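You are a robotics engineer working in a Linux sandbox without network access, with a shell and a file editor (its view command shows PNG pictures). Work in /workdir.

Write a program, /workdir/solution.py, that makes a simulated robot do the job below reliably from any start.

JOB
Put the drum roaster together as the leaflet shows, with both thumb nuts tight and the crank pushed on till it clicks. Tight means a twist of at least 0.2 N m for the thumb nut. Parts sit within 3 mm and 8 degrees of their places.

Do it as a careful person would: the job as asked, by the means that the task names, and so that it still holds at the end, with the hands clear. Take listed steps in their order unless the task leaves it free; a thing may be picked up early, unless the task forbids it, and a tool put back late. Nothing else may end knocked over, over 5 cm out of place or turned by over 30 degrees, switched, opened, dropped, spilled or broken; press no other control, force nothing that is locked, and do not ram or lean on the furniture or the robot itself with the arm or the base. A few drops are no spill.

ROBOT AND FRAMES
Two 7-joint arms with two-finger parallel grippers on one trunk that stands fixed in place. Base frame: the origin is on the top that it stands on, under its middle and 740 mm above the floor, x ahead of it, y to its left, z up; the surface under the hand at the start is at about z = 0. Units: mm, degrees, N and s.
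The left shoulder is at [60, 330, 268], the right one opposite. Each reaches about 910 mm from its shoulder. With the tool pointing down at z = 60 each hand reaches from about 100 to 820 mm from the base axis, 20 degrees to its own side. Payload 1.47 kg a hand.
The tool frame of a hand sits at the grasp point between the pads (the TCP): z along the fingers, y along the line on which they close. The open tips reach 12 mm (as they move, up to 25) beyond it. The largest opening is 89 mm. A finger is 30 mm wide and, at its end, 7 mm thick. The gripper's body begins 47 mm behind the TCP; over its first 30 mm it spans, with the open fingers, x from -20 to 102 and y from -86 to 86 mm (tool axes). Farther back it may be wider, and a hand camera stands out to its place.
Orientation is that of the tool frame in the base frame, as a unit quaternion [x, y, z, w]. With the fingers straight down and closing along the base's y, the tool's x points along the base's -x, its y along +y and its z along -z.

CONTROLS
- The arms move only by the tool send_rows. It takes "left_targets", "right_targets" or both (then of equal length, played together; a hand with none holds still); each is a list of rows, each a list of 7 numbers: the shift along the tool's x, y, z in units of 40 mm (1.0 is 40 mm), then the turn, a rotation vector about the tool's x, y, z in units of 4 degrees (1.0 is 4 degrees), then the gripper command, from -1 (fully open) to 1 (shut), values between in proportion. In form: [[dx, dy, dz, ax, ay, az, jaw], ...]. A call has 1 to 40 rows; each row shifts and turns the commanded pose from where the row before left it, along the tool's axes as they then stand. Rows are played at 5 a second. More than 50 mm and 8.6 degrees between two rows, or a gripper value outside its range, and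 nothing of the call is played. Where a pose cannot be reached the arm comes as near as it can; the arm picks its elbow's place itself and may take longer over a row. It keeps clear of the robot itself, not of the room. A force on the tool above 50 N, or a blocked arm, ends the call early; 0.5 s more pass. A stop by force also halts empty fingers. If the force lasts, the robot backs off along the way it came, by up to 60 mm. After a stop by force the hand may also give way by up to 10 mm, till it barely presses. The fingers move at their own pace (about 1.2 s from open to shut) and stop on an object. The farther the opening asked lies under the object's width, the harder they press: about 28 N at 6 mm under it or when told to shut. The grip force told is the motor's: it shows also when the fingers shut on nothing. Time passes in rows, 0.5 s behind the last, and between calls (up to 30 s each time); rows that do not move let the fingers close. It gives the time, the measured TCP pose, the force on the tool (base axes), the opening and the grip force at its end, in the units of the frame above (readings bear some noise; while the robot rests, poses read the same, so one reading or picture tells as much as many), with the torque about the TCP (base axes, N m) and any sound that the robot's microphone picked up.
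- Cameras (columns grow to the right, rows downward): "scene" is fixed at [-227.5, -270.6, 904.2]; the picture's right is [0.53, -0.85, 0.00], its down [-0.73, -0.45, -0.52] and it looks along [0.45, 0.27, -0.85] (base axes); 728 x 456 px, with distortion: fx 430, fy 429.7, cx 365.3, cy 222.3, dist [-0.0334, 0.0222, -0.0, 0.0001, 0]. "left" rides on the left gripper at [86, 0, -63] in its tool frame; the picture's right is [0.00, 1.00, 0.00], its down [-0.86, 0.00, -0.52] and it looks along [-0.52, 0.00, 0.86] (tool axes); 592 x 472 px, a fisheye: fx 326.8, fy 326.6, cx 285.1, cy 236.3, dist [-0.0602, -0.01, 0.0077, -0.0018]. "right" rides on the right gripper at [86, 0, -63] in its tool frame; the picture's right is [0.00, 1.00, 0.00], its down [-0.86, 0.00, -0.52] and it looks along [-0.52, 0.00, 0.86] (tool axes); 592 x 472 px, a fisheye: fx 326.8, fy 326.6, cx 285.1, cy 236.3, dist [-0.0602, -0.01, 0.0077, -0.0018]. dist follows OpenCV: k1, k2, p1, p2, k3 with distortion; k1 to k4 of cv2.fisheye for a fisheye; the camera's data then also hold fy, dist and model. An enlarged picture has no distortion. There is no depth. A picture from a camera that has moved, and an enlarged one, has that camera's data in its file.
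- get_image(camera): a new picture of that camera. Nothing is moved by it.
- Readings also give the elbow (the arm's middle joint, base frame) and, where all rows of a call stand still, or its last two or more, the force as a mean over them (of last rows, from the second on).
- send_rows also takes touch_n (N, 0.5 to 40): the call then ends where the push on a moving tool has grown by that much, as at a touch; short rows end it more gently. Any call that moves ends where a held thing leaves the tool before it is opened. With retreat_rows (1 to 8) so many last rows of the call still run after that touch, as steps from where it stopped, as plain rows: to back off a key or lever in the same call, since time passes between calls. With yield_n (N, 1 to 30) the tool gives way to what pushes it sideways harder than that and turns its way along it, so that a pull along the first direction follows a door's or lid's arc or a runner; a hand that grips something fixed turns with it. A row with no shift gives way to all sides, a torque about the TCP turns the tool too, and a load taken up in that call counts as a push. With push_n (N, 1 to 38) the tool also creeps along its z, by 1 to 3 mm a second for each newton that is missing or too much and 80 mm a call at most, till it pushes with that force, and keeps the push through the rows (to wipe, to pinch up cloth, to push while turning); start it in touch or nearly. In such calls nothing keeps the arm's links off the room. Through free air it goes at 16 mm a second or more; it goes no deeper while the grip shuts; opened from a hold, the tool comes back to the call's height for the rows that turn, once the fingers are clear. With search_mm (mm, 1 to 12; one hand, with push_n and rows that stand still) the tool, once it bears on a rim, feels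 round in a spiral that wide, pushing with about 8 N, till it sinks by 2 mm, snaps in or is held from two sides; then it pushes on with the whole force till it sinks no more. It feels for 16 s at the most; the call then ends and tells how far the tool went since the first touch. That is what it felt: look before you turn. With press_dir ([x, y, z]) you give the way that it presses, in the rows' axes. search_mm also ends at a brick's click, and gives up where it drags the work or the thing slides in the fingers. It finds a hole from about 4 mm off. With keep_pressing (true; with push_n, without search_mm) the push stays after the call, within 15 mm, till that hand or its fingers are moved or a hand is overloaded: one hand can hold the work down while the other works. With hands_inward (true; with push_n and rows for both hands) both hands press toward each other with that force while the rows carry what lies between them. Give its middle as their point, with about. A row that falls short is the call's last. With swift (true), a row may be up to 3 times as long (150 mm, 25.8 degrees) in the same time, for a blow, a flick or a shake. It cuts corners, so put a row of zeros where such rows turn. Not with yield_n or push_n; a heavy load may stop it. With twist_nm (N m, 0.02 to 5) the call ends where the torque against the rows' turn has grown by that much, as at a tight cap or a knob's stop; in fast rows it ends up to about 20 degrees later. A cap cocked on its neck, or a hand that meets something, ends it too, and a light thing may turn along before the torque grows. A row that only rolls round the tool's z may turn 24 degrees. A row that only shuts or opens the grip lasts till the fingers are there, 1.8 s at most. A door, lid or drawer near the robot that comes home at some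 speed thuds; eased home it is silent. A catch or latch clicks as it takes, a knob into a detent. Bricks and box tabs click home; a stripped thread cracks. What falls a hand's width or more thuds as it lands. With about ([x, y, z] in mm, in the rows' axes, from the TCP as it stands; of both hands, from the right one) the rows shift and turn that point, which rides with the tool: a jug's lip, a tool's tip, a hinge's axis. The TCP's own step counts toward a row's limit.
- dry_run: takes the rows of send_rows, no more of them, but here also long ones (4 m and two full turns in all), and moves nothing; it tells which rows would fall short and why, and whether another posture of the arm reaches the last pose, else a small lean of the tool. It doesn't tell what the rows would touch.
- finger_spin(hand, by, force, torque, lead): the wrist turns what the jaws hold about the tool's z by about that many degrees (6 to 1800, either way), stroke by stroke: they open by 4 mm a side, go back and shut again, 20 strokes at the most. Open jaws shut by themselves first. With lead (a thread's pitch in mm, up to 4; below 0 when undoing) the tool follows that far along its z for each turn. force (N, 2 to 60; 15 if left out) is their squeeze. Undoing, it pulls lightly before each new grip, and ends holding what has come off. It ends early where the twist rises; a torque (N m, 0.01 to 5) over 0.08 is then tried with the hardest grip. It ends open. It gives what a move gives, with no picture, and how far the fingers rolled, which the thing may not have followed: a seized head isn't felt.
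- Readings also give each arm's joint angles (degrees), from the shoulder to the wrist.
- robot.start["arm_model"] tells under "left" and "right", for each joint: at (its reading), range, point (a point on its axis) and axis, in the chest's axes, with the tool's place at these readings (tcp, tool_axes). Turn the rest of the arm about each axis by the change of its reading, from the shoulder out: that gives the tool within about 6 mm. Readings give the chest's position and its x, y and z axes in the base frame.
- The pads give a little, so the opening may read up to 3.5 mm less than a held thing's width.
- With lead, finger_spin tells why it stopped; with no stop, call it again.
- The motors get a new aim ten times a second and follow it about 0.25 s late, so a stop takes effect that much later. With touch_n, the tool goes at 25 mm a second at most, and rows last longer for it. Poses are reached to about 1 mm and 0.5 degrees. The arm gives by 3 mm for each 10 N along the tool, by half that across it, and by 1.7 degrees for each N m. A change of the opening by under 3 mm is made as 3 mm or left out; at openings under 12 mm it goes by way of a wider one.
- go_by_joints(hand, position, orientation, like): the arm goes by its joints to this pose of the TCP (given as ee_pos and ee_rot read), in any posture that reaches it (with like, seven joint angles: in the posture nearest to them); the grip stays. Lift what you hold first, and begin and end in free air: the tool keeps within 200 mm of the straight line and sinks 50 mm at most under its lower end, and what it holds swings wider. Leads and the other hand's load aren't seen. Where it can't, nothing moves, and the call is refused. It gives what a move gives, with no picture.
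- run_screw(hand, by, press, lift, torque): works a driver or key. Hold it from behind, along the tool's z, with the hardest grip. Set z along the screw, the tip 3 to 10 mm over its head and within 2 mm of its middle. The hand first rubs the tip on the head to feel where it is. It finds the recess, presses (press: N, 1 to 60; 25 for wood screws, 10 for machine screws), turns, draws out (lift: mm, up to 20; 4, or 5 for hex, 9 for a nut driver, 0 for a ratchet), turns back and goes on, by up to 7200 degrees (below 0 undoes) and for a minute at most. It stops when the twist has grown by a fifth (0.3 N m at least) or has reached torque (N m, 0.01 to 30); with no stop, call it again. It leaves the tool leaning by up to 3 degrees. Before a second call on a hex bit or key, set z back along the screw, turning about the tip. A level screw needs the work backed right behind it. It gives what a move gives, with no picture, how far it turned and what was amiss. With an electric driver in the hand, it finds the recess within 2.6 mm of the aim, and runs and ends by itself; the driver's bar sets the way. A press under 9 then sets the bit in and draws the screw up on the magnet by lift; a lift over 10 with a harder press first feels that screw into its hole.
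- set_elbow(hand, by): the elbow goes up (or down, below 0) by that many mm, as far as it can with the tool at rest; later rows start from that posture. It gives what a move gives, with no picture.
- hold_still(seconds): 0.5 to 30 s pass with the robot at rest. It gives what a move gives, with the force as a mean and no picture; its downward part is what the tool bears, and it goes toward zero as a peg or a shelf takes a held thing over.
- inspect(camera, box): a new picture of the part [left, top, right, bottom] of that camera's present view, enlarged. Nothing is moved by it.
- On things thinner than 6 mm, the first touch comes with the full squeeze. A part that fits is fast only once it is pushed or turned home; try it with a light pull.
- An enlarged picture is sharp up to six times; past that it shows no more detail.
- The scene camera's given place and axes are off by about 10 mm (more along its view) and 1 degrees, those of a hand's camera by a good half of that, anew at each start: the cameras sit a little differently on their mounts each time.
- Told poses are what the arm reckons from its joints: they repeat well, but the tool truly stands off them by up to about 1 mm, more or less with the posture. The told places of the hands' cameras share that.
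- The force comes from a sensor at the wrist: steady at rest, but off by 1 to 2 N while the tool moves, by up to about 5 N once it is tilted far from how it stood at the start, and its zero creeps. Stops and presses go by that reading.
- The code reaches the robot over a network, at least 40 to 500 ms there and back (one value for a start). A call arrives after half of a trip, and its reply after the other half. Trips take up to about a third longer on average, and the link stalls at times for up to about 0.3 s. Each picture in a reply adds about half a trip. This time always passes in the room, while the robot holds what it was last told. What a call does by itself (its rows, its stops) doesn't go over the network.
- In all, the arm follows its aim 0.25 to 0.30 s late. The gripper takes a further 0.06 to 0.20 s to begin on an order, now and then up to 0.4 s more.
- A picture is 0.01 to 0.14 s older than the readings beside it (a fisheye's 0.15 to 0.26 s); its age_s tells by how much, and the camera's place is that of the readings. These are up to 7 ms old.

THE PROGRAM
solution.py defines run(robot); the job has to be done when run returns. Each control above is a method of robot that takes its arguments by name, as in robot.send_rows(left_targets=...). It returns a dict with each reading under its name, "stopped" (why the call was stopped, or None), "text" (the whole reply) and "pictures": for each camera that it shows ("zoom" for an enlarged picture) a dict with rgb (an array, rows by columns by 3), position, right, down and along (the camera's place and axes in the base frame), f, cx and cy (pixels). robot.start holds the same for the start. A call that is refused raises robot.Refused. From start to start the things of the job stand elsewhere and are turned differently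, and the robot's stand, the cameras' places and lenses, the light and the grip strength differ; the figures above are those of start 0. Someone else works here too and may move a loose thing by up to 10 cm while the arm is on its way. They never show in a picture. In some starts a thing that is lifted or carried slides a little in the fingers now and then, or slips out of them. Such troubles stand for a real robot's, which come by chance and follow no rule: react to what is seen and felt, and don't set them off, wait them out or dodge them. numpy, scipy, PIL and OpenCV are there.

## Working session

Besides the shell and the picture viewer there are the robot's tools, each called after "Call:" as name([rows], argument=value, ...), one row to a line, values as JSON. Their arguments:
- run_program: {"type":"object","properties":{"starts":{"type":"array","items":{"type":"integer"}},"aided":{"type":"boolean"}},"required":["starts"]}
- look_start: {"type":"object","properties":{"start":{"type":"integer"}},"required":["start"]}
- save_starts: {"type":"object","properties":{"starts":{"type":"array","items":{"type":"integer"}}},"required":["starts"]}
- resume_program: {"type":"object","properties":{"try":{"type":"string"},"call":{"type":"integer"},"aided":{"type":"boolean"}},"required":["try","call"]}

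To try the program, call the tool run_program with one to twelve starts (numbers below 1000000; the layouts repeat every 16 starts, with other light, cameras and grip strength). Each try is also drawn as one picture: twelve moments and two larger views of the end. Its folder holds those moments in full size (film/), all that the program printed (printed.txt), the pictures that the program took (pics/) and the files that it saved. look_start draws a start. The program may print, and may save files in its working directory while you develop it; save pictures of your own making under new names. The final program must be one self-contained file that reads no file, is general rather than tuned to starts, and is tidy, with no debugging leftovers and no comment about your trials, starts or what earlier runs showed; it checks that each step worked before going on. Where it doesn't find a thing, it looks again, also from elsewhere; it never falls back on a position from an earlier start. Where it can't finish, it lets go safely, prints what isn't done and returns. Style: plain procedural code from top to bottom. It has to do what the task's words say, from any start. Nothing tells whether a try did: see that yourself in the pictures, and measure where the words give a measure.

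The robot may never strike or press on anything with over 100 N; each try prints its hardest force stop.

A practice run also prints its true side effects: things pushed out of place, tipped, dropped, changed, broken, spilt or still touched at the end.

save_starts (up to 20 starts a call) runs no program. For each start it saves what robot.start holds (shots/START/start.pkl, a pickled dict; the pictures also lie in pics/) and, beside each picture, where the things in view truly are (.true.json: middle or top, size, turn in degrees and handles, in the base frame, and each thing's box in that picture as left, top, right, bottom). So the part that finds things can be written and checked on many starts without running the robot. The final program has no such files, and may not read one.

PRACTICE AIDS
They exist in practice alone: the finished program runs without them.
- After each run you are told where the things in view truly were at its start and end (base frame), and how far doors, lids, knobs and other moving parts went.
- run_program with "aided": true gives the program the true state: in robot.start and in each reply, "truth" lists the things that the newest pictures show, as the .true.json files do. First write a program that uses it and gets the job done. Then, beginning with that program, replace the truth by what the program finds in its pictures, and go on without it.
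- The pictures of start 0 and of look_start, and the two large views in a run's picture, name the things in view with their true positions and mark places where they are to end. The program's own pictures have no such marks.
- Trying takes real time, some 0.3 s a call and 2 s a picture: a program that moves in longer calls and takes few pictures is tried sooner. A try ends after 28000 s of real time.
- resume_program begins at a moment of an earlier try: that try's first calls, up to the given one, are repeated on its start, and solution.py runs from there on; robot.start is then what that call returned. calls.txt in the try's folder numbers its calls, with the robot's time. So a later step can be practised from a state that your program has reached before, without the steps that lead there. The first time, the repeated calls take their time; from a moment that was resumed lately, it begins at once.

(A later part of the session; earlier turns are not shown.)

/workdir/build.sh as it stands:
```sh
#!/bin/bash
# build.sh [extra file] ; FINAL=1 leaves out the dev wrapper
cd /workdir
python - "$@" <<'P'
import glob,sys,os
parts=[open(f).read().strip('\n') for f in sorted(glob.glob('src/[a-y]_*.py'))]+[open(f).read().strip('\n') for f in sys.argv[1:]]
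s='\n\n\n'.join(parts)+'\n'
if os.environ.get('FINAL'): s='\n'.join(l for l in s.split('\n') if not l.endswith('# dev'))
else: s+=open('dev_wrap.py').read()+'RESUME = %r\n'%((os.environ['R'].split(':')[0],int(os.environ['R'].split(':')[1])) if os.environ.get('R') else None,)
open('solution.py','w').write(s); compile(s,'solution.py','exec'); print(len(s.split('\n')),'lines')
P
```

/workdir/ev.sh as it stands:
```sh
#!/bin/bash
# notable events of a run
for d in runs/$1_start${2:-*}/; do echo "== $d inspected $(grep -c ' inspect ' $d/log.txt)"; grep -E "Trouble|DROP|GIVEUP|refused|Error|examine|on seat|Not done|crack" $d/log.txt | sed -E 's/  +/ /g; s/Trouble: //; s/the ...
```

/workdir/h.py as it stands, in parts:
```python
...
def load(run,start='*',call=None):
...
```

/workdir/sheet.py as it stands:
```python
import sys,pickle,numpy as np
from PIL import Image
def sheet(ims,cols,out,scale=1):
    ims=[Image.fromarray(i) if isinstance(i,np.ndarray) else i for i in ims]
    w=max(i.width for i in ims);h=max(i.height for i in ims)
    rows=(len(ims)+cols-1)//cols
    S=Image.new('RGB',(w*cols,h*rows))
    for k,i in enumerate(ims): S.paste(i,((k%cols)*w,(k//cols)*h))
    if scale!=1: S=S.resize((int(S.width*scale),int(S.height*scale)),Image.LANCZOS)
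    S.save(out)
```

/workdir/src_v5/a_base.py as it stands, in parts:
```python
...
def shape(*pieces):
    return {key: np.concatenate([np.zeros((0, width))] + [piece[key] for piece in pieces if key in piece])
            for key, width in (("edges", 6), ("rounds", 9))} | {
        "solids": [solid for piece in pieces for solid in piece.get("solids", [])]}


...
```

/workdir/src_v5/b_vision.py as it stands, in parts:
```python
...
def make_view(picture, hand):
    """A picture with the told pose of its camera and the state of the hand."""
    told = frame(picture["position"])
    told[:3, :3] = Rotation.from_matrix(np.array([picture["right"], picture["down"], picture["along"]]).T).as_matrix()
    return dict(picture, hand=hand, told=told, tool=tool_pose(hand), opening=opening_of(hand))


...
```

View /workdir/runs/047_start3121/film.png

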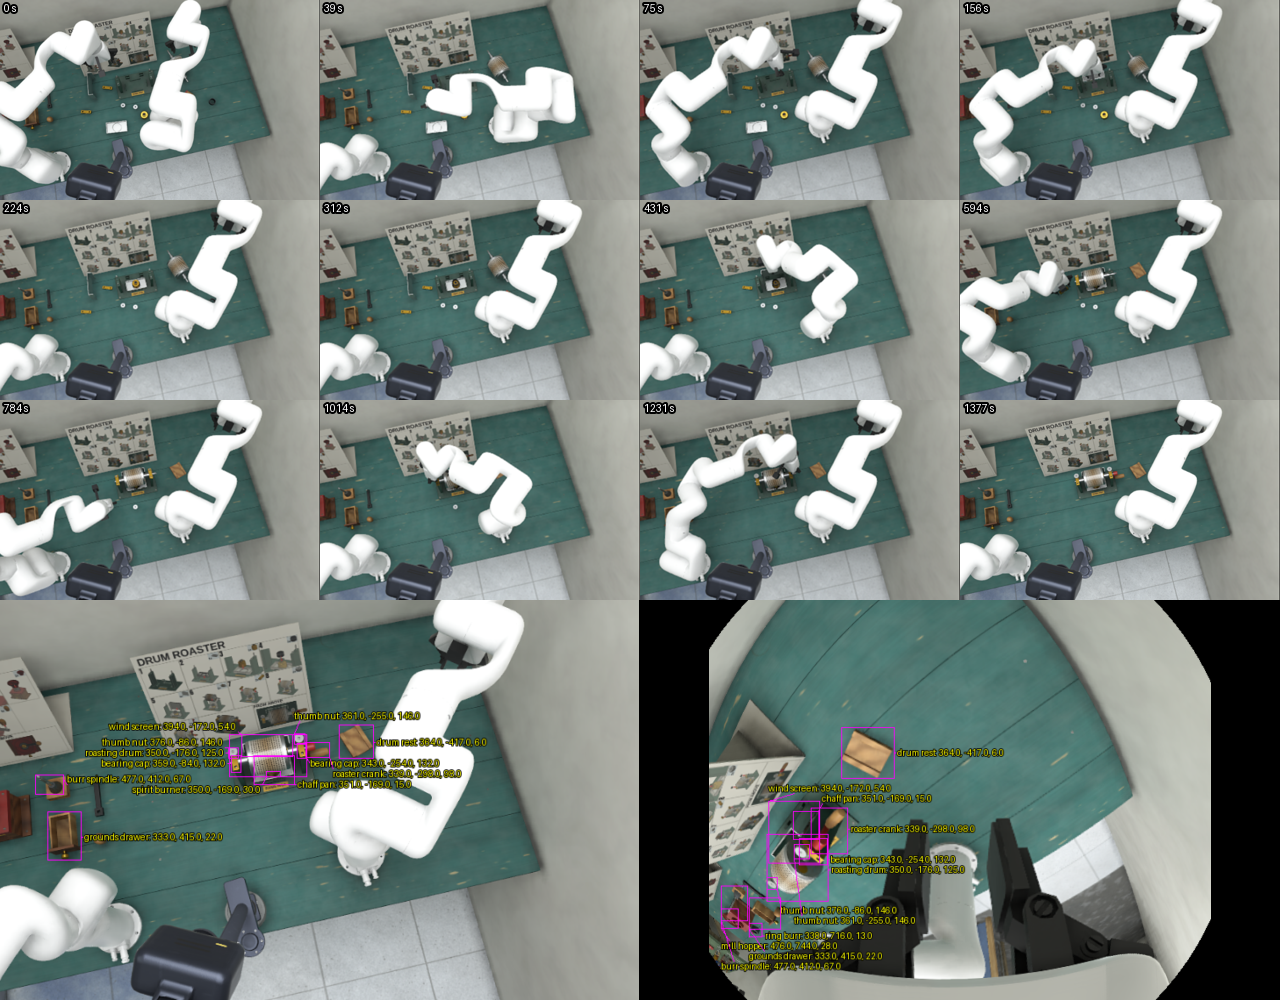

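```bash
cd /workdir && cat > ringchk.py <<'P'
# ringchk.py run:x:y ... crops of the ring's seat in the close pictures that show it
import sys,glob,json,numpy as np,cv2
from PIL import Image
from sheet import sheet
ims=[]
for a in sys.argv[1:]:
    run,x,y=a.split(':'); P=np.array([float(x),float(y),48.]); got=[]
    for f in sorted(glob.glob(f'runs/{run}/pics/*zoom*.json')):
        c=json.load(open(f)); im=np.array(Image.open(f.replace('.png','').replace('.json','.png')).convert('RGB'))
        l=np.array([c['right'],c['down'],c['along']])@(P-c['position'])
        if l[2]<50 or l[2]>330: continue
        u=l[:2]/l[2]*c['f']+(c['cx'],c['cy']); r=int(32*c['f']/l[2])
        if r*.4<u[0]<im.shape[1]-r*.4 and r*.4<u[1]<im.shape[0]-r*.4:
            cr=cv2.resize(cv2.getRectSubPix(im,(2*r,2*r),(float(u[0]),float(u[1]))),(130,130))
            cr=np.uint8(255*(cr/255.)**.6); cv2.putText(cr,f.split('/')[-1][:3],(2,14),0,.5,(255,255,0),1); got.append(cr)
    got=got[-9:]; ims+=got+[np.zeros((130,130,3),np.uint8)]*(9-len(got))
sheet(ims,9,'v/a.png')
P
python ringchk.py 047_start3121:351:-169 047_start4242:359:-100 047_start6484:315:-121
```

```text
(no output)
```

View /workdir/v/a.png

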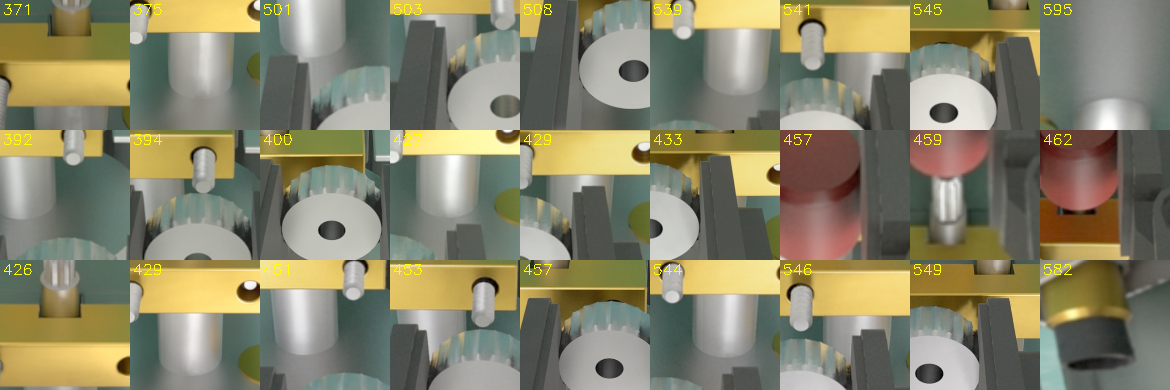

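```bash
cd /workdir && sed -i 's/got=got\[-9:\]/got=got[10:19]/' ringchk.py && python ringchk.py 047_start3121:351:-169 047_start4242:359:-100 047_start6484:315:-121
```

```text
(no output)
```

View /workdir/v/a.png

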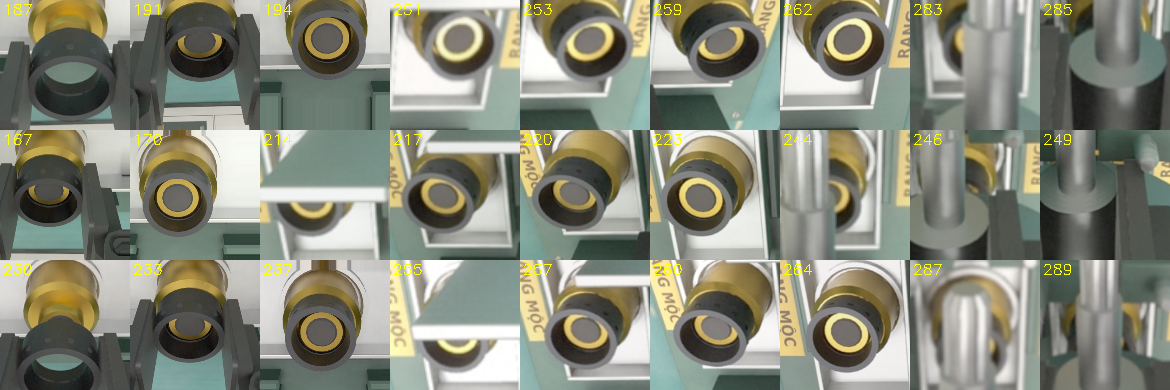

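Call:
run_program(starts=[7605,8726,9847,10968,12089])

```text
start 7605: the program ran to its end; ended at 1135 s after 474 calls; force stops 0; side effects: none; picture: runs/048_start7605/film.png
truly, at the start (base frame, mm): chaff pan middle [173.0, -83.0, 9.0], turned 29.0 degrees; spirit burner middle [170.0, 154.0, 21.0], turned 176.0 degrees; flame ring middle [201.0, -321.0, 9.0], turned -164.0 degrees; wind screen middle [246.0, 323.0, 48.0], turned 163.0 degrees; roasting drum middle [320.0, -212.0, 52.0], turned -90.0 degrees; bearing cap middle [332.0, 166.0, 7.0], turned -176.0 degrees; bearing cap middle [428.0, 44.0, 7.0], turned -17.0 degrees; thumb nut middle [192.0, 68.0, 7.0], turned 127.0 degrees; thumb nut middle [55.0, 153.0, 7.0], turned 55.0 degrees; roaster crank middle [405.0, -327.0, 11.0], turned -21.0 degrees; leaflet middle [571.0, -81.0, 133.0], turned -90.0 degrees; drum rest middle [312.0, -212.0, 6.0], turned -90.0 degrees
truly, at the end (base frame, mm): chaff pan middle [325.0, -12.0, 15.0], turned -90.0 degrees; spirit burner middle [325.0, -12.0, 30.0], turned -34.0 degrees; flame ring middle [325.0, -12.0, 51.0], turned 107.0 degrees; wind screen middle [369.0, -11.0, 54.0], turned -89.0 degrees; roasting drum middle [325.0, -20.0, 125.0], turned 0.0 degrees; bearing cap middle [326.0, -97.0, 132.0], turned -90.0 degrees; bearing cap middle [324.0, 74.0, 132.0], turned 90.0 degrees; thumb nut middle [343.0, 73.0, 146.0], turned 41.0 degrees; thumb nut middle [344.0, -97.0, 146.0], turned 149.0 degrees; roaster crank middle [320.0, -142.0, 99.0], turned -180.0 degrees; burr spindle middle [396.0, 579.0, 67.0], turned -90.0 degrees; grounds drawer middle [252.0, 568.0, 22.0], turned -90.0 degrees; drilled block middle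 [396.0, 579.0, 10.0], turned -90.0 degrees; wooden crank grip middle [227.0, 473.0, 19.0], turned -90.0 degrees; mill crank middle [349.0, 473.0, 15.0], turned 0.0 degrees; leaflet middle [594.0, 740.0, 133.0], turned -90.0 degrees
Trouble: the ring is not where it was.

start 8726: the program ran to its end; ended at 1202 s after 459 calls; force stops 0; side effects: none; picture: runs/048_start8726/film.png
truly, at the start (base frame, mm): chaff pan middle [169.0, -3.0, 9.0], turned 69.0 degrees; spirit burner middle [260.0, 270.0, 21.0], turned -179.0 degrees; flame ring middle [249.0, -455.0, 9.0], turned 132.0 degrees; wind screen middle [331.0, 101.0, 48.0], turned -179.0 degrees; roasting drum middle [390.0, -273.0, 52.0], turned -102.0 degrees; bearing cap middle [488.0, 26.0, 7.0], turned -74.0 degrees; bearing cap middle [460.0, 104.0, 7.0], turned -118.0 degrees; thumb nut middle [326.0, 169.0, 7.0], turned -68.0 degrees; thumb nut middle [199.0, -202.0, 7.0], turned -30.0 degrees; roaster crank middle [193.0, -283.0, 11.0], turned 17.0 degrees; drum rest middle [382.0, -271.0, 6.0], turned -102.0 degrees; leaflet middle [642.0, -44.0, 133.0], turned -88.0 degrees
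truly, at the end (base frame, mm): chaff pan middle [370.0, -70.0, 15.0], turned -87.0 degrees; spirit burner middle [370.0, -70.0, 30.0], turned 35.0 degrees; flame ring middle [370.0, -70.0, 51.0], turned -55.0 degrees; wind screen middle [413.0, -68.0, 54.0], turned -87.0 degrees; roasting drum middle [369.0, -78.0, 125.0], turned 3.0 degrees; bearing cap middle [374.0, -156.0, 132.0], turned -87.0 degrees; bearing cap middle [365.0, 15.0, 132.0], turned -87.0 degrees; thumb nut middle [383.0, 16.0, 146.0], turned 111.0 degrees; thumb nut middle [392.0, -154.0, 146.0], turned -151.0 degrees; roaster crank middle [376.0, -200.0, 98.0], turned 4.0 degrees; burr spindle middle [411.0, 523.0, 67.0], turned -87.0 degrees; grounds drawer middle [268.0, 505.0, 22.0], turned -87.0 degrees; drilled block middle [411.0, 523.0, 10.0], turned -87.0 degrees; leaflet middle [601.0, 694.0, 133.0], turned -87.0 degrees; wooden crank grip middle [248.0, 409.0, 19.0], turned -87.0 degrees; mill crank middle [369.0, 416.0, 15.0], turned 3.0 degrees
Trouble: the cap is not where it was.

start 9847: the program ran to its end; ended at 943 s after 386 calls; force stops 0; side effects: none; picture: runs/048_start9847/film.png
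truly, at the start (base frame, mm): chaff pan middle [215.0, -191.0, 9.0], turned -98.0 degrees; spirit burner middle [430.0, -3.0, 21.0], turned 113.0 degrees; flame ring middle [190.0, -353.0, 9.0], turned -159.0 degrees; wind screen middle [146.0, 109.0, 48.0], turned -42.0 degrees; roasting drum middle [362.0, -363.0, 52.0], turned -88.0 degrees; bearing cap middle [254.0, 153.0, 7.0], turned 86.0 degrees; bearing cap middle [317.0, 84.0, 7.0], turned 69.0 degrees; thumb nut middle [280.0, 16.0, 7.0], turned -153.0 degrees; thumb nut middle [112.0, -216.0, 7.0], turned 151.0 degrees; roaster crank middle [430.0, -500.0, 11.0], turned -84.0 degrees; leaflet middle [616.0, -228.0, 133.0], turned -94.0 degrees; drum rest middle [353.0, -363.0, 6.0], turned -88.0 degrees
truly, at the end (base frame, mm): chaff pan middle [352.0, -176.0, 15.0], turned 83.0 degrees; spirit burner middle [352.0, -175.0, 30.0], turned -163.0 degrees; flame ring middle [352.0, -175.0, 51.0], turned 144.0 degrees; wind screen middle [395.0, -180.0, 54.0], turned -97.0 degrees; roasting drum middle [350.0, -183.0, 125.0], turned -7.0 degrees; bearing cap middle [342.0, -260.0, 132.0], turned -97.0 degrees; bearing cap middle [362.0, -91.0, 132.0], turned 83.0 degrees; thumb nut middle [379.0, -93.0, 146.0], turned -46.0 degrees; thumb nut middle [359.0, -262.0, 146.0], turned 62.0 degrees; roaster crank middle [334.0, -304.0, 98.0], turned 173.0 degrees; ring burr middle [367.0, 709.0, 13.0], turned -97.0 degrees; grounds drawer middle [352.0, 409.0, 22.0], turned -97.0 degrees; mill hopper middle [506.0, 733.0, 28.0], turned -97.0 degrees; burr spindle middle [496.0, 401.0, 67.0], turned -97.0 degrees

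start 10968: the program ran to its end; ended at 1044 s after 427 calls; force stops 0; side effects: none; picture: runs/048_start10968/film.png
truly, at the start (base frame, mm): chaff pan middle [163.0, 174.0, 9.0], turned 1.0 degrees; spirit burner middle [459.0, -10.0, 21.0], turned 58.0 degrees; flame ring middle [106.0, -97.0, 9.0], turned 78.0 degrees; wind screen middle [423.0, 266.0, 48.0], turned -101.0 degrees; roasting drum middle [269.0, -193.0, 52.0], turned -91.0 degrees; bearing cap middle [141.0, 88.0, 7.0], turned 180.0 degrees; bearing cap middle [202.0, 254.0, 7.0], turned -84.0 degrees; thumb nut middle [328.0, 173.0, 7.0], turned -128.0 degrees; thumb nut middle [350.0, 218.0, 7.0], turned 162.0 degrees; roaster crank middle [193.0, -326.0, 11.0], turned 106.0 degrees; leaflet middle [600.0, -43.0, 133.0], turned -95.0 degrees; drum rest middle [260.0, -193.0, 6.0], turned -91.0 degrees; mill crank middle [394.0, 493.0, 15.0], turned -4.0 degrees; wooden crank grip middle [272.0, 501.0, 19.0], turned -94.0 degrees; burr spindle middle [449.0, 594.0, 67.0], turned -94.0 degrees; drilled block middle [449.0, 594.0, 10.0], turned -94.0 degrees
truly, at the end (base frame, mm): chaff pan middle [333.0, 11.0, 15.0], turned 86.0 degrees; spirit burner middle [333.0, 12.0, 30.0], turned 76.0 degrees; flame ring middle [333.0, 12.0, 51.0], turned -180.0 degrees; wind screen middle [376.0, 8.0, 54.0], turned -94.0 degrees; roasting drum middle [332.0, 3.0, 125.0], turned -4.0 degrees; bearing cap middle [339.0, 96.0, 132.0], turned 86.0 degrees; bearing cap middle [327.0, -74.0, 132.0], turned -94.0 degrees; thumb nut middle [345.0, -75.0, 146.0], turned 65.0 degrees; thumb nut middle [357.0, 95.0, 146.0], turned 23.0 degrees; roaster crank middle [323.0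, -118.0, 98.0], turned 175.0 degrees; burr spindle middle [449.0, 594.0, 67.0], turned -94.0 degrees; grounds drawer middle [305.0, 594.0, 22.0], turned -94.0 degrees; wooden crank grip middle [272.0, 501.0, 19.0], turned -94.0 degrees; drilled block middle [449.0, 594.0, 10.0], turned -94.0 degrees; mill crank middle [394.0, 493.0, 15.0], turned -4.0 degrees
Trouble: the right hand did not get through: stopped in row 7 (right hand): the held thing left the tool; the commanded pose is now the measured one.
Trouble: the left hand was stopped: stopped (left hand): the held thing left the tool; the commanded pose is now the measured one.

start 12089: the program ran to its end; ended at 1181 s after 521 calls; force stops 0; side effects: none; picture: runs/048_start12089/film.png
truly, at the start (base frame, mm): chaff pan middle [133.0, -79.0, 9.0], turned 80.0 degrees; spirit burner middle [438.0, 118.0, 21.0], turned 177.0 degrees; flame ring middle [216.0, 104.0, 9.0], turned 110.0 degrees; wind screen middle [41.0, 158.0, 48.0], turned 138.0 degrees; roasting drum middle [343.0, -313.0, 52.0], turned -103.0 degrees; bearing cap middle [278.0, 112.0, 7.0], turned -148.0 degrees; bearing cap middle [270.0, 193.0, 7.0], turned 105.0 degrees; thumb nut middle [417.0, -128.0, 7.0], turned 177.0 degrees; thumb nut middle [138.0, 29.0, 7.0], turned 0.0 degrees; roaster crank middle [280.0, -460.0, 11.0], turned 23.0 degrees; leaflet middle [602.0, -109.0, 133.0], turned -96.0 degrees; drum rest middle [335.0, -311.0, 6.0], turned -103.0 degrees
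truly, at the end (base frame, mm): chaff pan middle [329.0, -82.0, 15.0], turned -96.0 degrees; spirit burner middle [329.0, -81.0, 30.0], turned 101.0 degrees; wind screen middle [373.0, -86.0, 54.0], turned -96.0 degrees; roasting drum middle [328.0, -89.0, 125.0], turned -6.0 degrees; bearing cap middle [338.0, 3.0, 132.0], turned -96.0 degrees; bearing cap middle [321.0, -167.0, 132.0], turned -96.0 degrees; thumb nut middle [356.0, 1.0, 146.0], turned 80.0 degrees; thumb nut middle [339.0, -168.0, 146.0], turned -101.0 degrees; roaster crank middle [316.0, -211.0, 98.0], turned 173.0 degrees; grounds drawer middle [319.0, 502.0, 22.0], turned -96.0 degrees; burr spindle middle [463.0, 498.0, 67.0], turned -96.0 degrees; drilled block middle [463.0, 498.0, 10.0], turned -96.0 degrees; wooden crank grip middle [283.0, 410.0, 19.0], turned -96.0 degrees; ring burr middle [328.0, 803.0, 13.0], turned -96.0 degrees; mill crank middle [405.0, 398.0, 15.0], turned -6.0 degrees; drum rest middle [334.0, -311.0, 6.0], turned -103.0 degrees
Trouble: the right hand did not get through: stopped in row 5 (right hand): the held thing left the tool; the commanded pose is now the measured one.
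Trouble: the right hand did not get through: stopped in row 6 (right hand): the held thing left the tool; the commanded pose is now the measured one.
Trouble: the right hand did not get through: stopped in row 5 (right hand): the held thing left the tool; the commanded pose is now the measured one.
```

```bash
cd /workdir && python ringchk.py 048_start12089:329:-81
```

```text
(no output)
```

View /workdir/v/a.png

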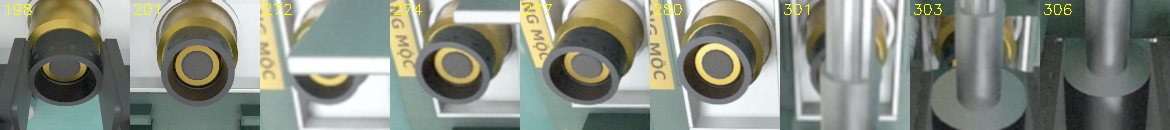

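Call:
run_program(starts=[13210,14331,15452])

```text
start 13210: the program ran to its end; ended at 1090 s after 477 calls; force stops 0; side effects: none; picture: runs/049_start13210/film.png
truly, at the start (base frame, mm): chaff pan middle [90.0, 122.0, 9.0], turned 15.0 degrees; spirit burner middle [406.0, 226.0, 21.0], turned -93.0 degrees; flame ring middle [238.0, -345.0, 9.0], turned 52.0 degrees; wind screen middle [299.0, 263.0, 48.0], turned -147.0 degrees; roasting drum middle [231.0, -232.0, 52.0], turned -91.0 degrees; bearing cap middle [340.0, 153.0, 7.0], turned 7.0 degrees; bearing cap middle [232.0, 99.0, 7.0], turned -160.0 degrees; thumb nut middle [451.0, 169.0, 7.0], turned 124.0 degrees; thumb nut middle [190.0, 313.0, 7.0], turned 59.0 degrees; roaster crank middle [186.0, -30.0, 11.0], turned 173.0 degrees; leaflet middle [538.0, -152.0, 133.0], turned -106.0 degrees; drum rest middle [222.0, -232.0, 6.0], turned -91.0 degrees
truly, at the end (base frame, mm): chaff pan middle [340.0, -35.0, 15.0], turned -91.0 degrees; spirit burner middle [340.0, -34.0, 30.0], turned 155.0 degrees; flame ring middle [340.0, -34.0, 51.0], turned -49.0 degrees; wind screen middle [383.0, -36.0, 54.0], turned -91.0 degrees; roasting drum middle [339.0, -42.0, 125.0], turned -1.0 degrees; bearing cap middle [339.0, -120.0, 132.0], turned -91.0 degrees; bearing cap middle [342.0, 51.0, 132.0], turned -91.0 degrees; thumb nut middle [359.0, 50.0, 146.0], turned -175.0 degrees; thumb nut middle [356.0, -120.0, 146.0], turned 40.0 degrees; roaster crank middle [333.0, -164.0, 98.0], turned 179.0 degrees; burr spindle middle [425.0, 554.0, 67.0], turned -91.0 degrees; grounds drawer middle [281.0, 547.0, 22.0], turned -91.0 degrees; drilled block middle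 [425.0, 554.0, 10.0], turned -91.0 degrees; wooden crank grip middle [253.0, 452.0, 19.0], turned -91.0 degrees; mill crank middle [375.0, 450.0, 15.0], turned -1.0 degrees; leaflet middle [627.0, 710.0, 133.0], turned -91.0 degrees
Trouble: the right hand did not get through: stopped in row 5 (right hand): the held thing left the tool; the commanded pose is now the measured one.
Trouble: the left hand was stopped: stopped (left hand): the held thing left the tool; the commanded pose is now the measured one.

start 14331: the program ran to its end; ended at 1043 s after 438 calls; force stops 0; side effects: none; picture: runs/049_start14331/film.png
truly, at the start (base frame, mm): chaff pan middle [139.0, -184.0, 9.0], turned 33.0 degrees; spirit burner middle [466.0, 59.0, 21.0], turned -100.0 degrees; flame ring middle [323.0, 110.0, 9.0], turned -150.0 degrees; wind screen middle [155.0, 164.0, 48.0], turned -56.0 degrees; roasting drum middle [391.0, -308.0, 52.0], turned -84.0 degrees; bearing cap middle [392.0, 298.0, 7.0], turned -17.0 degrees; bearing cap middle [122.0, -9.0, 7.0], turned 129.0 degrees; thumb nut middle [238.0, -61.0, 7.0], turned 171.0 degrees; thumb nut middle [265.0, 81.0, 7.0], turned 163.0 degrees; roaster crank middle [477.0, -412.0, 11.0], turned -110.0 degrees; drum rest middle [382.0, -309.0, 6.0], turned -84.0 degrees; leaflet middle [637.0, -22.0, 133.0], turned -85.0 degrees
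truly, at the end (base frame, mm): chaff pan middle [374.0, -86.0, 15.0], turned -83.0 degrees; spirit burner middle [374.0, -86.0, 30.0], turned -158.0 degrees; flame ring middle [374.0, -86.0, 51.0], turned 47.0 degrees; wind screen middle [417.0, -80.0, 54.0], turned -84.0 degrees; roasting drum middle [375.0, -93.0, 125.0], turned -173.0 degrees; bearing cap middle [364.0, -1.0, 132.0], turned 97.0 degrees; bearing cap middle [384.0, -171.0, 132.0], turned 97.0 degrees; thumb nut middle [382.0, 1.0, 146.0], turned 42.0 degrees; thumb nut middle [401.0, -168.0, 146.0], turned 92.0 degrees; roaster crank middle [389.0, -215.0, 98.0], turned -174.0 degrees; burr spindle middle [380.0, 509.0, 67.0], turned -83.0 degrees; leaflet middle [559.0, 691.0, 133.0], turned -83.0 degrees; drilled block middle [380.0, 509.0, 10.0], turned -83.0 degrees; grounds drawer middle [238.0, 482.0, 22.0], turned -83.0 degrees; mill hopper middle [312.0, 833.0, 28.0], turned -83.0 degrees; mill crank middle [345.0, 399.0, 15.0], turned 7.0 degrees
Trouble: the burner is not where it was.

start 15452: the program ran to its end; ended at 984 s after 396 calls; force stops 0; side effects: none; picture: runs/049_start15452/film.png
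truly, at the start (base frame, mm): chaff pan middle [223.0, 122.0, 9.0], turned 20.0 degrees; spirit burner middle [389.0, 130.0, 21.0], turned -115.0 degrees; flame ring middle [224.0, 38.0, 9.0], turned 85.0 degrees; wind screen middle [535.0, 266.0, 48.0], turned -126.0 degrees; roasting drum middle [397.0, -231.0, 52.0], turned -92.0 degrees; bearing cap middle [490.0, 24.0, 7.0], turned -83.0 degrees; bearing cap middle [450.0, 115.0, 7.0], turned 19.0 degrees; thumb nut middle [354.0, 219.0, 7.0], turned -14.0 degrees; thumb nut middle [227.0, 272.0, 7.0], turned -175.0 degrees; roaster crank middle [471.0, -333.0, 11.0], turned 178.0 degrees; leaflet middle [643.0, -51.0, 133.0], turned -90.0 degrees; drum rest middle [388.0, -231.0, 6.0], turned -92.0 degrees; wooden crank grip middle [279.0, 437.0, 19.0], turned -90.0 degrees; mill crank middle [401.0, 436.0, 15.0], turned 0.0 degrees
truly, at the end (base frame, mm): chaff pan middle [370.0, -49.0, 15.0], turned 90.0 degrees; spirit burner middle [371.0, -48.0, 30.0], turned 34.0 degrees; flame ring middle [370.0, -48.0, 51.0], turned 154.0 degrees; wind screen middle [414.0, -49.0, 54.0], turned -90.0 degrees; roasting drum middle [370.0, -57.0, 125.0], turned 0.0 degrees; bearing cap middle [369.0, -134.0, 132.0], turned -90.0 degrees; bearing cap middle [371.0, 36.0, 132.0], turned 90.0 degrees; thumb nut middle [388.0, 36.0, 146.0], turned 137.0 degrees; thumb nut middle [387.0, -134.0, 146.0], turned 127.0 degrees; roaster crank middle [370.0, -179.0, 98.0], turned 0.0 degrees; burr spindle middle [450.0, 541.0, 67.0], turned -90.0 degrees; grounds drawer middle [306.0, 532.0, 22.0], turned -90.0 degrees; drilled block middle [450.0, 541.0, 10.0], turned -90.0 degrees; wooden crank grip middle [279.0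, 437.0, 19.0], turned -90.0 degrees; mill crank middle [401.0, 436.0, 15.0], turned 0.0 degrees
```

Call:
run_program(starts=[16573,17694,18815])

```text
start 16573: the program ran to its end; ended at 966 s after 408 calls; force stops 0; side effects: none; picture: runs/050_start16573/film.png
truly, at the start (base frame, mm): chaff pan middle [151.0, 54.0, 9.0], turned -91.0 degrees; spirit burner middle [411.0, 146.0, 21.0], turned -77.0 degrees; flame ring middle [86.0, -181.0, 9.0], turned 65.0 degrees; wind screen middle [459.0, 343.0, 48.0], turned -159.0 degrees; roasting drum middle [331.0, -159.0, 52.0], turned -102.0 degrees; bearing cap middle [169.0, 227.0, 7.0], turned 60.0 degrees; bearing cap middle [323.0, 240.0, 7.0], turned -11.0 degrees; thumb nut middle [411.0, 252.0, 7.0], turned -50.0 degrees; thumb nut middle [366.0, 364.0, 7.0], turned -166.0 degrees; roaster crank middle [176.0, -305.0, 11.0], turned 133.0 degrees; drum rest middle [323.0, -158.0, 6.0], turned -102.0 degrees; leaflet middle [602.0, 4.0, 133.0], turned -91.0 degrees
truly, at the end (base frame, mm): chaff pan middle [346.0, 19.0, 15.0], turned 85.0 degrees; spirit burner middle [346.0, 18.0, 30.0], turned -152.0 degrees; flame ring middle [347.0, 19.0, 51.0], turned -149.0 degrees; wind screen middle [390.0, 15.0, 54.0], turned -95.0 degrees; roasting drum middle [346.0, 11.0, 125.0], turned -5.0 degrees; bearing cap middle [339.0, -66.0, 132.0], turned -95.0 degrees; bearing cap middle [354.0, 104.0, 132.0], turned 85.0 degrees; thumb nut middle [371.0, 102.0, 146.0], turned -45.0 degrees; thumb nut middle [357.0, -67.0, 146.0], turned 1.0 degrees; roaster crank middle [335.0, -111.0, 98.0], turned 175.0 degrees; grounds drawer middle [326.0, 602.0, 22.0], turned -95.0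 degrees; burr spindle middle [470.0, 600.0, 67.0], turned -95.0 degrees; wooden crank grip middle [292.0, 510.0, 19.0], turned -95.0 degrees; drilled block middle [470.0, 600.0, 10.0], turned -95.0 degrees; mill crank middle [414.0, 500.0, 15.0], turned -5.0 degrees

start 17694: the program ran to its end; ended at 1226 s after 491 calls; force stops 0; side effects: none; picture: runs/050_start17694/film.png
truly, at the start (base frame, mm): chaff pan middle [124.0, 46.0, 9.0], turned 37.0 degrees; spirit burner middle [426.0, 320.0, 21.0], turned -5.0 degrees; flame ring middle [203.0, -117.0, 9.0], turned 148.0 degrees; wind screen middle [221.0, 432.0, 48.0], turned 86.0 degrees; roasting drum middle [359.0, -75.0, 52.0], turned -77.0 degrees; bearing cap middle [302.0, 420.0, 7.0], turned -34.0 degrees; bearing cap middle [180.0, 222.0, 7.0], turned -114.0 degrees; thumb nut middle [261.0, 263.0, 7.0], turned -132.0 degrees; thumb nut middle [434.0, 185.0, 7.0], turned -15.0 degrees; roaster crank middle [110.0, -146.0, 11.0], turned -45.0 degrees; leaflet middle [590.0, 135.0, 133.0], turned -84.0 degrees; drum rest middle [351.0, -77.0, 6.0], turned -77.0 degrees
truly, at the end (base frame, mm): chaff pan middle [319.0, 134.0, 15.0], turned 94.0 degrees; spirit burner middle [319.0, 134.0, 30.0], turned 129.0 degrees; flame ring middle [319.0, 134.0, 51.0], turned 123.0 degrees; wind screen middle [363.0, 137.0, 54.0], turned -86.0 degrees; roasting drum middle [319.0, 126.0, 125.0], turned -176.0 degrees; bearing cap middle [314.0, 219.0, 132.0], turned 93.0 degrees; bearing cap middle [324.0, 49.0, 132.0], turned -86.0 degrees; thumb nut middle [342.0, 51.0, 146.0], turned 44.0 degrees; thumb nut middle [331.0, 220.0, 146.0], turned -2.0 degrees; roaster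 crank middle [327.0, 4.0, 98.0], turned -179.0 degrees; burr spindle middle [355.0, 728.0, 67.0], turned -86.0 degrees; mill crank middle [314.0, 620.0, 15.0], turned 4.0 degrees; wooden crank grip middle [192.0, 612.0, 19.0], turned -86.0 degrees; drilled block middle [355.0, 728.0, 10.0], turned -86.0 degrees; grounds drawer middle [212.0, 709.0, 22.0], turned -86.0 degrees; drum rest middle [350.0, -77.0, 6.0], turned -77.0 degrees
Trouble: the cap is not where it was.

start 18815: the program ran to its end; ended at 1051 s after 445 calls; force stops 1, the hardest at 66 N; side effects: none; picture: runs/050_start18815/film.png
truly, at the start (base frame, mm): chaff pan middle [152.0, -25.0, 9.0], turned -70.0 degrees; spirit burner middle [164.0, 237.0, 21.0], turned 128.0 degrees; flame ring middle [246.0, -80.0, 9.0], turned 35.0 degrees; wind screen middle [295.0, 261.0, 48.0], turned 87.0 degrees; roasting drum middle [326.0, -192.0, 52.0], turned -88.0 degrees; bearing cap middle [423.0, 354.0, 7.0], turned 3.0 degrees; bearing cap middle [371.0, 263.0, 7.0], turned 35.0 degrees; thumb nut middle [207.0, 147.0, 7.0], turned 165.0 degrees; thumb nut middle [442.0, 192.0, 7.0], turned -12.0 degrees; roaster crank middle [121.0, -197.0, 11.0], turned 35.0 degrees; leaflet middle [598.0, 67.0, 133.0], turned -85.0 degrees; drum rest middle [317.0, -192.0, 6.0], turned -88.0 degrees; mill crank middle [308.0, 527.0, 15.0], turned 5.0 degrees
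truly, at the end (base frame, mm): chaff pan middle [326.0, 41.0, 15.0], turned 95.0 degrees; spirit burner middle [326.0, 42.0, 30.0], turned 15.0 degrees; flame ring middle [326.0, 41.0, 51.0], turned -125.0 degrees; wind screen middle [369.0, 46.0, 54.0], turned -85.0 degrees; roasting drum middle [326.0, 33.0, 125.0], turned 5.0 degrees; bearing cap middle [318.0, 126.0, 132.0], turned 95.0 degrees; bearing cap middle [333.0, -43.0, 132.0], turned -85.0 degrees; thumb nut middle [336.0, 128.0, 146.0], turned 179.0 degrees; thumb nut middle [351.0, -41.0, 146.0], turned 75.0 degrees; roaster crank middle [336.0, -88.0, 98.0], turned -175.0 degrees; burr spindle middle [346.0, 636.0, 67.0], turned -85.0 degrees; drilled block middle [346.0, 636.0, 10.0], turned -85.0 degrees; mill crank middle [308.0, 527.0, 15.0], turned 5.0 degrees; grounds drawer middle [204.0, 613.0, 22.0], turned -85.0 degrees; wooden crank grip middle [186.0, 516.0, 19.0], turned -85.0 degrees; leaflet middle [529.0, 814.0, 133.0], turned -85.0 degrees
Trouble: the right hand did not get through: stopped in row 7 (right hand): the held thing left the tool; the commanded pose is now the measured one.
Trouble: the right hand did not get through: stopped in row 9 (right hand): the force on the tool passed its limit at 66 N (the readings are from after the stop); the commanded pose is now the measured one.
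```

```bash
cd /workdir && grep -iE "stop|force" runs/050_start18815/calls.txt | cut -c1-150 | tail -30; ./build.sh
```

```text
2139 lines
```

Call:
run_program(starts=[18815], aided=true)

```text
start 18815: the program ran to its end; ended at 1258 s after 543 calls; force stops 0; side effects: none; picture: runs/051_start18815/film.png
truly, at the start (base frame, mm): chaff pan middle [152.0, -25.0, 9.0], turned -70.0 degrees; spirit burner middle [164.0, 237.0, 21.0], turned 128.0 degrees; flame ring middle [246.0, -80.0, 9.0], turned 35.0 degrees; wind screen middle [295.0, 261.0, 48.0], turned 87.0 degrees; roasting drum middle [326.0, -192.0, 52.0], turned -88.0 degrees; bearing cap middle [423.0, 354.0, 7.0], turned 3.0 degrees; bearing cap middle [371.0, 263.0, 7.0], turned 35.0 degrees; thumb nut middle [207.0, 147.0, 7.0], turned 165.0 degrees; thumb nut middle [442.0, 192.0, 7.0], turned -12.0 degrees; roaster crank middle [121.0, -197.0, 11.0], turned 35.0 degrees; leaflet middle [598.0, 67.0, 133.0], turned -85.0 degrees; drum rest middle [317.0, -192.0, 6.0], turned -88.0 degrees; mill crank middle [308.0, 527.0, 15.0], turned 5.0 degrees
truly, at the end (base frame, mm): chaff pan middle [326.0, 42.0, 15.0], turned 96.0 degrees; spirit burner middle [326.0, 41.0, 30.0], turned -175.0 degrees; flame ring middle [326.0, 41.0, 51.0], turned -129.0 degrees; wind screen middle [370.0, 46.0, 54.0], turned -85.0 degrees; roasting drum middle [326.0, 34.0, 125.0], turned -175.0 degrees; bearing cap middle [318.0, 127.0, 132.0], turned 95.0 degrees; bearing cap middle [334.0, -43.0, 132.0], turned -85.0 degrees; thumb nut middle [351.0, -41.0, 146.0], turned -135.0 degrees; thumb nut middle [336.0, 128.0, 146.0], turned -117.0 degrees; roaster crank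 middle [338.0, -87.0, 98.0], turned 6.0 degrees; burr spindle middle [346.0, 636.0, 67.0], turned -85.0 degrees; drilled block middle [346.0, 636.0, 10.0], turned -85.0 degrees; mill crank middle [308.0, 527.0, 15.0], turned 5.0 degrees; grounds drawer middle [204.0, 613.0, 22.0], turned -85.0 degrees; wooden crank grip middle [186.0, 516.0, 19.0], turned -85.0 degrees; leaflet middle [529.0, 814.0, 133.0], turned -85.0 degrees
```

```bash
cd /workdir && W=200 ./ev.sh 051
```

```text
== runs/051_start18815/ inspected 10
[76 121] SLIP did not get through
[92 156] examine pan [152. -24. 10.] [0. 0. 1.] 0 436
[241 416] the drum has slid too far in the fingers.
[352 609] the nut is not where it was.
[373 643] examine nut [185. 219. 6.] [0. 0. 1.] 0 87
[471 1129] SLIP did not get through
[494 1172] examine crank [ 120. -171. 11.] [0. 0. 1.] 3 140
```

```bash
cd /workdir && awk '{printf "%s:%s:%s ", $1, int($2), substr($4,1,2)}' runs/050_start18815/calls.txt | cut -c560-4800; echo; ls runs/050_start18815/pics | grep -v json | sed 's/.png//; s/_zoom//' | tr '\n' ' '; head -c 600 runs/050_start18815/calls.txt
```

```text
9:ge 65:101:se 66:102:go 67:104:go 68:106:go 69:107:se 70:107:in 71:111:se 72:111:in 73:113:se 74:114:se 75:116:se 76:118:se 77:118:in 78:121:go 79:126:go 80:127:se 81:127:in 82:130:se 83:131:in 84:132:se 85:134:se 86:136:se 87:136:in 88:138:se 89:141:se 90:141:in 91:149:go 92:150:go 93:151:se 94:151:in 95:154:se 96:154:in 97:156:se 98:158:se 99:159:se 100:161:se 101:161:in 102:163:go 103:164:se 104:165:in 105:169:se 106:171:se 107:172:se 108:174:se 109:174:in 110:178:go 111:180:go 112:183:go 113:185:se 114:186:se 115:188:go 116:191:go 117:193:se 118:193:in 119:195:se 120:196:in 121:198:se 122:199:se 123:201:se 124:203:se 125:204:se 126:206:se 127:207:se 128:209:se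 129:213:go 130:214:se 131:216:se 132:216:ge 133:220:go 134:221:se 135:221:ge 136:227:go 137:228:se 138:228:in 139:232:go 140:233:se 141:233:in 142:240:se 143:245:go 144:246:se 145:246:in 146:249:se 147:249:in 148:251:se 149:253:se 150:254:se 151:256:se 152:256:in 153:258:go 154:264:go 155:265:se 156:265:in 157:268:se 158:268:in 159:269:se 160:271:se 161:272:in 162:273:se 163:276:se 164:276:in 165:281:go 166:282:se 167:285:go 168:288:go 169:290:go 170:291:se 171:291:in 172:294:se 173:294:in 174:295:se 175:297:se 176:299:se 177:301:se 178:301:in 179:303:go 180:307:go 181:308:se 182:308:in 183:311:se 184:311:in 185:312:se 186:313:se 187:316:se 188:316:in 189:317:se 190:320:se 191:320:in 192:326:se 193:327:go 194:333:go 195:334:se 196:334:in 197:337:se 198:337:in 199:339:se 200:341:se 201:342:se 202:344:se 203:345:in 204:347:go 205:350:go 206:351:go 207:352:se 208:353:in 209:355:se 210:355:in 211:357:se 212:358:se 213:361:se 214:361:in 215:363:se 216:365:se 217:365:in 218:368:go 219:370:go 220:372:se 221:374:se 222:375:go 223:376:se 224:376:in 225:379:se 226:379:in 227:381:se 228:383:se 229:385:se 230:386:se 231:388:se 232:388:in 233:390:go 234:391:se 235:394:go 236:395:se 237:395:in 238:398:se 239:400:se 240:401:go 241:402:se 242:405:go 243:406:se 244:406:in 245:416:se 246:418:se 247:422:se 248:424:se 249:426:se 250:426:in 251:428:go 252:432:go 253:433:se 254:435:se 255:435:in 256:438:se 257:438:in 258:440:se 259:442:se 260:444:se 261:445:se 262:447:se 263:447:in 264:449:go 265:450:se 266:454:go 267:455:se 268:455:in 269:458:se 270:458:in 271:460:se 272:460:in 273:462:se 274:463:se 275:467:se 276:467:in 277:469:se 278:471:se 279:471:in 280:474:go 281:476:se 282:478:go 283:479:se 284:481:se 285:481:in 286:484:se 287:484:in 288:486:se 289:488:se 290:489:se 291:491:se 292:491:in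 293:493:go 294:496:go 295:497:se 296:497:in 297:499:se 298:499:in 299:501:se 300:505:se 301:505:in 302:507:se 303:509:se 304:509:in 305:510:go 306:513:go 307:514:se 308:515:se 309:515:in 310:518:se 311:518:in 312:520:se 313:522:se 314:523:se 315:525:se 316:525:in 317:527:go 318:529:go 319:530:go 320:531:se 321:531:in 322:533:se 323:533:in 324:534:se 325:536:se 326:541:se 327:545:se 328:545:in 329:547:se 330:549:se 331:549:in 332:553:go 333:555:go 334:557:go 335:559:se 336:562:go 337:563:go 338:564:se 339:566:se 340:566:in 341:568:se 342:568:in 343:571:se 344:572:se 345:574:se 346:576:se 347:576:in 348:578:go 349:579:go 350:580:se 351:580:in 352:582:se 353:582:in 354:583:se 355:585:se 356:586:se 357:588:se 358:588:in 359:653:fi 360:714:fi 361:740:fi 362:753:fi 363:754:se 364:756:se 365:756:in 366:759:go 367:762:go 368:763:se 369:764:se 370:768:go 371:770:go 372:771:se 373:771:in 374:774:se 375:774:in 376:776:se 377:777:se 378:779:se 379:781:se 380:781:in 381:783:go 382:786:go 383:787:go 384:788:se 385:788:in 386:790:se 387:790:in 388:791:se 389:793:se 390:794:in 391:857:fi 392:919:fi 393:955:fi 394:968:fi 395:970:se 396:971:se 397:972:in 398:977:go 399:979:go 400:980:se 401:982:se 402:982:in 403:985:se 404:985:in 405:987:se 406:989:se 407:990:se 408:992:se 409:992:in 410:995:go 411:996:se 412:996:in 413:1000:se 414:1002:se 415:1004:se 416:1006:se 417:1006:in 418:1008:se 419:1010:go 420:1012:go 421:1013:se 422:1013:in 423:1016:se 424:1016:in 425:1018:se 426:1020:se 427:1021:se 428:1023:se 429:1023:in 430:1026:go 431:1027:se 432:1028:in 433:1030:se 434:1030:in 435:1031:se 436:1035:se 437:1035:in 438:1039:se 439:1040:go 440:1042:se 441:1044:se 442:1044:in 443:1047:go 444:1048:go 445:1050:se 

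000_left 000_right 000_scene 008_right 009 012_right 013 017_right 018 022_right 023 026_right 027 031_right 034_right 038_right 045_left 046 050_left 051 054_left 055 059_left 060 063_left 064 068_left 071_left 075_left 083 085 091 096 099 103 107 112 114 120 123 129 140 142 156_right 159_right 163 166 171 173 179 183 186 189 192 200 202 208 212 214 219 222 228 230 235 241 243 247 250 258 260 266 272 279 286 291 294 300 305 307 309 314 317 323 325 331 335 337 340 343 349 351 356 361 363 369 372 381 383 389 393 395 400 410 418 420 425 430 432 436 446 451 453 458 461 466 471 473 479 482 484 487 492 1 5.0 s go_by_joints
2 7.3 s go_by_joints
3 8.4 s send_rows
4 10.1 s go_by_joints
5 11.1 s send_rows
6 11.2 s get_image
7 11.3 s inspect
8 13.5 s go_by_joints
9 14.5 s send_rows
10 14.5 s get_image
11 14.6 s inspect
12 17.0 s go_by_joints
13 18.0 s send_rows
14 18.1 s get_image
15 18.2 s inspect
16 21.3 s go_by_joints
17 22.3 s send_rows
18 22.4 s get_image
19 22.5 s inspect
20 24.8 s go_by_joints
21 25.9 s send_rows
22 25.9 s get_image
23 26.0 s inspect
24 28.7 s go_by_joints
25 29.7 s send_rows
26 29.8 s get_image
27 31.4 s go_by_joints
28 32.4 s send_rows
29 32.5 s get_image
30 35.0 s go_by
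```

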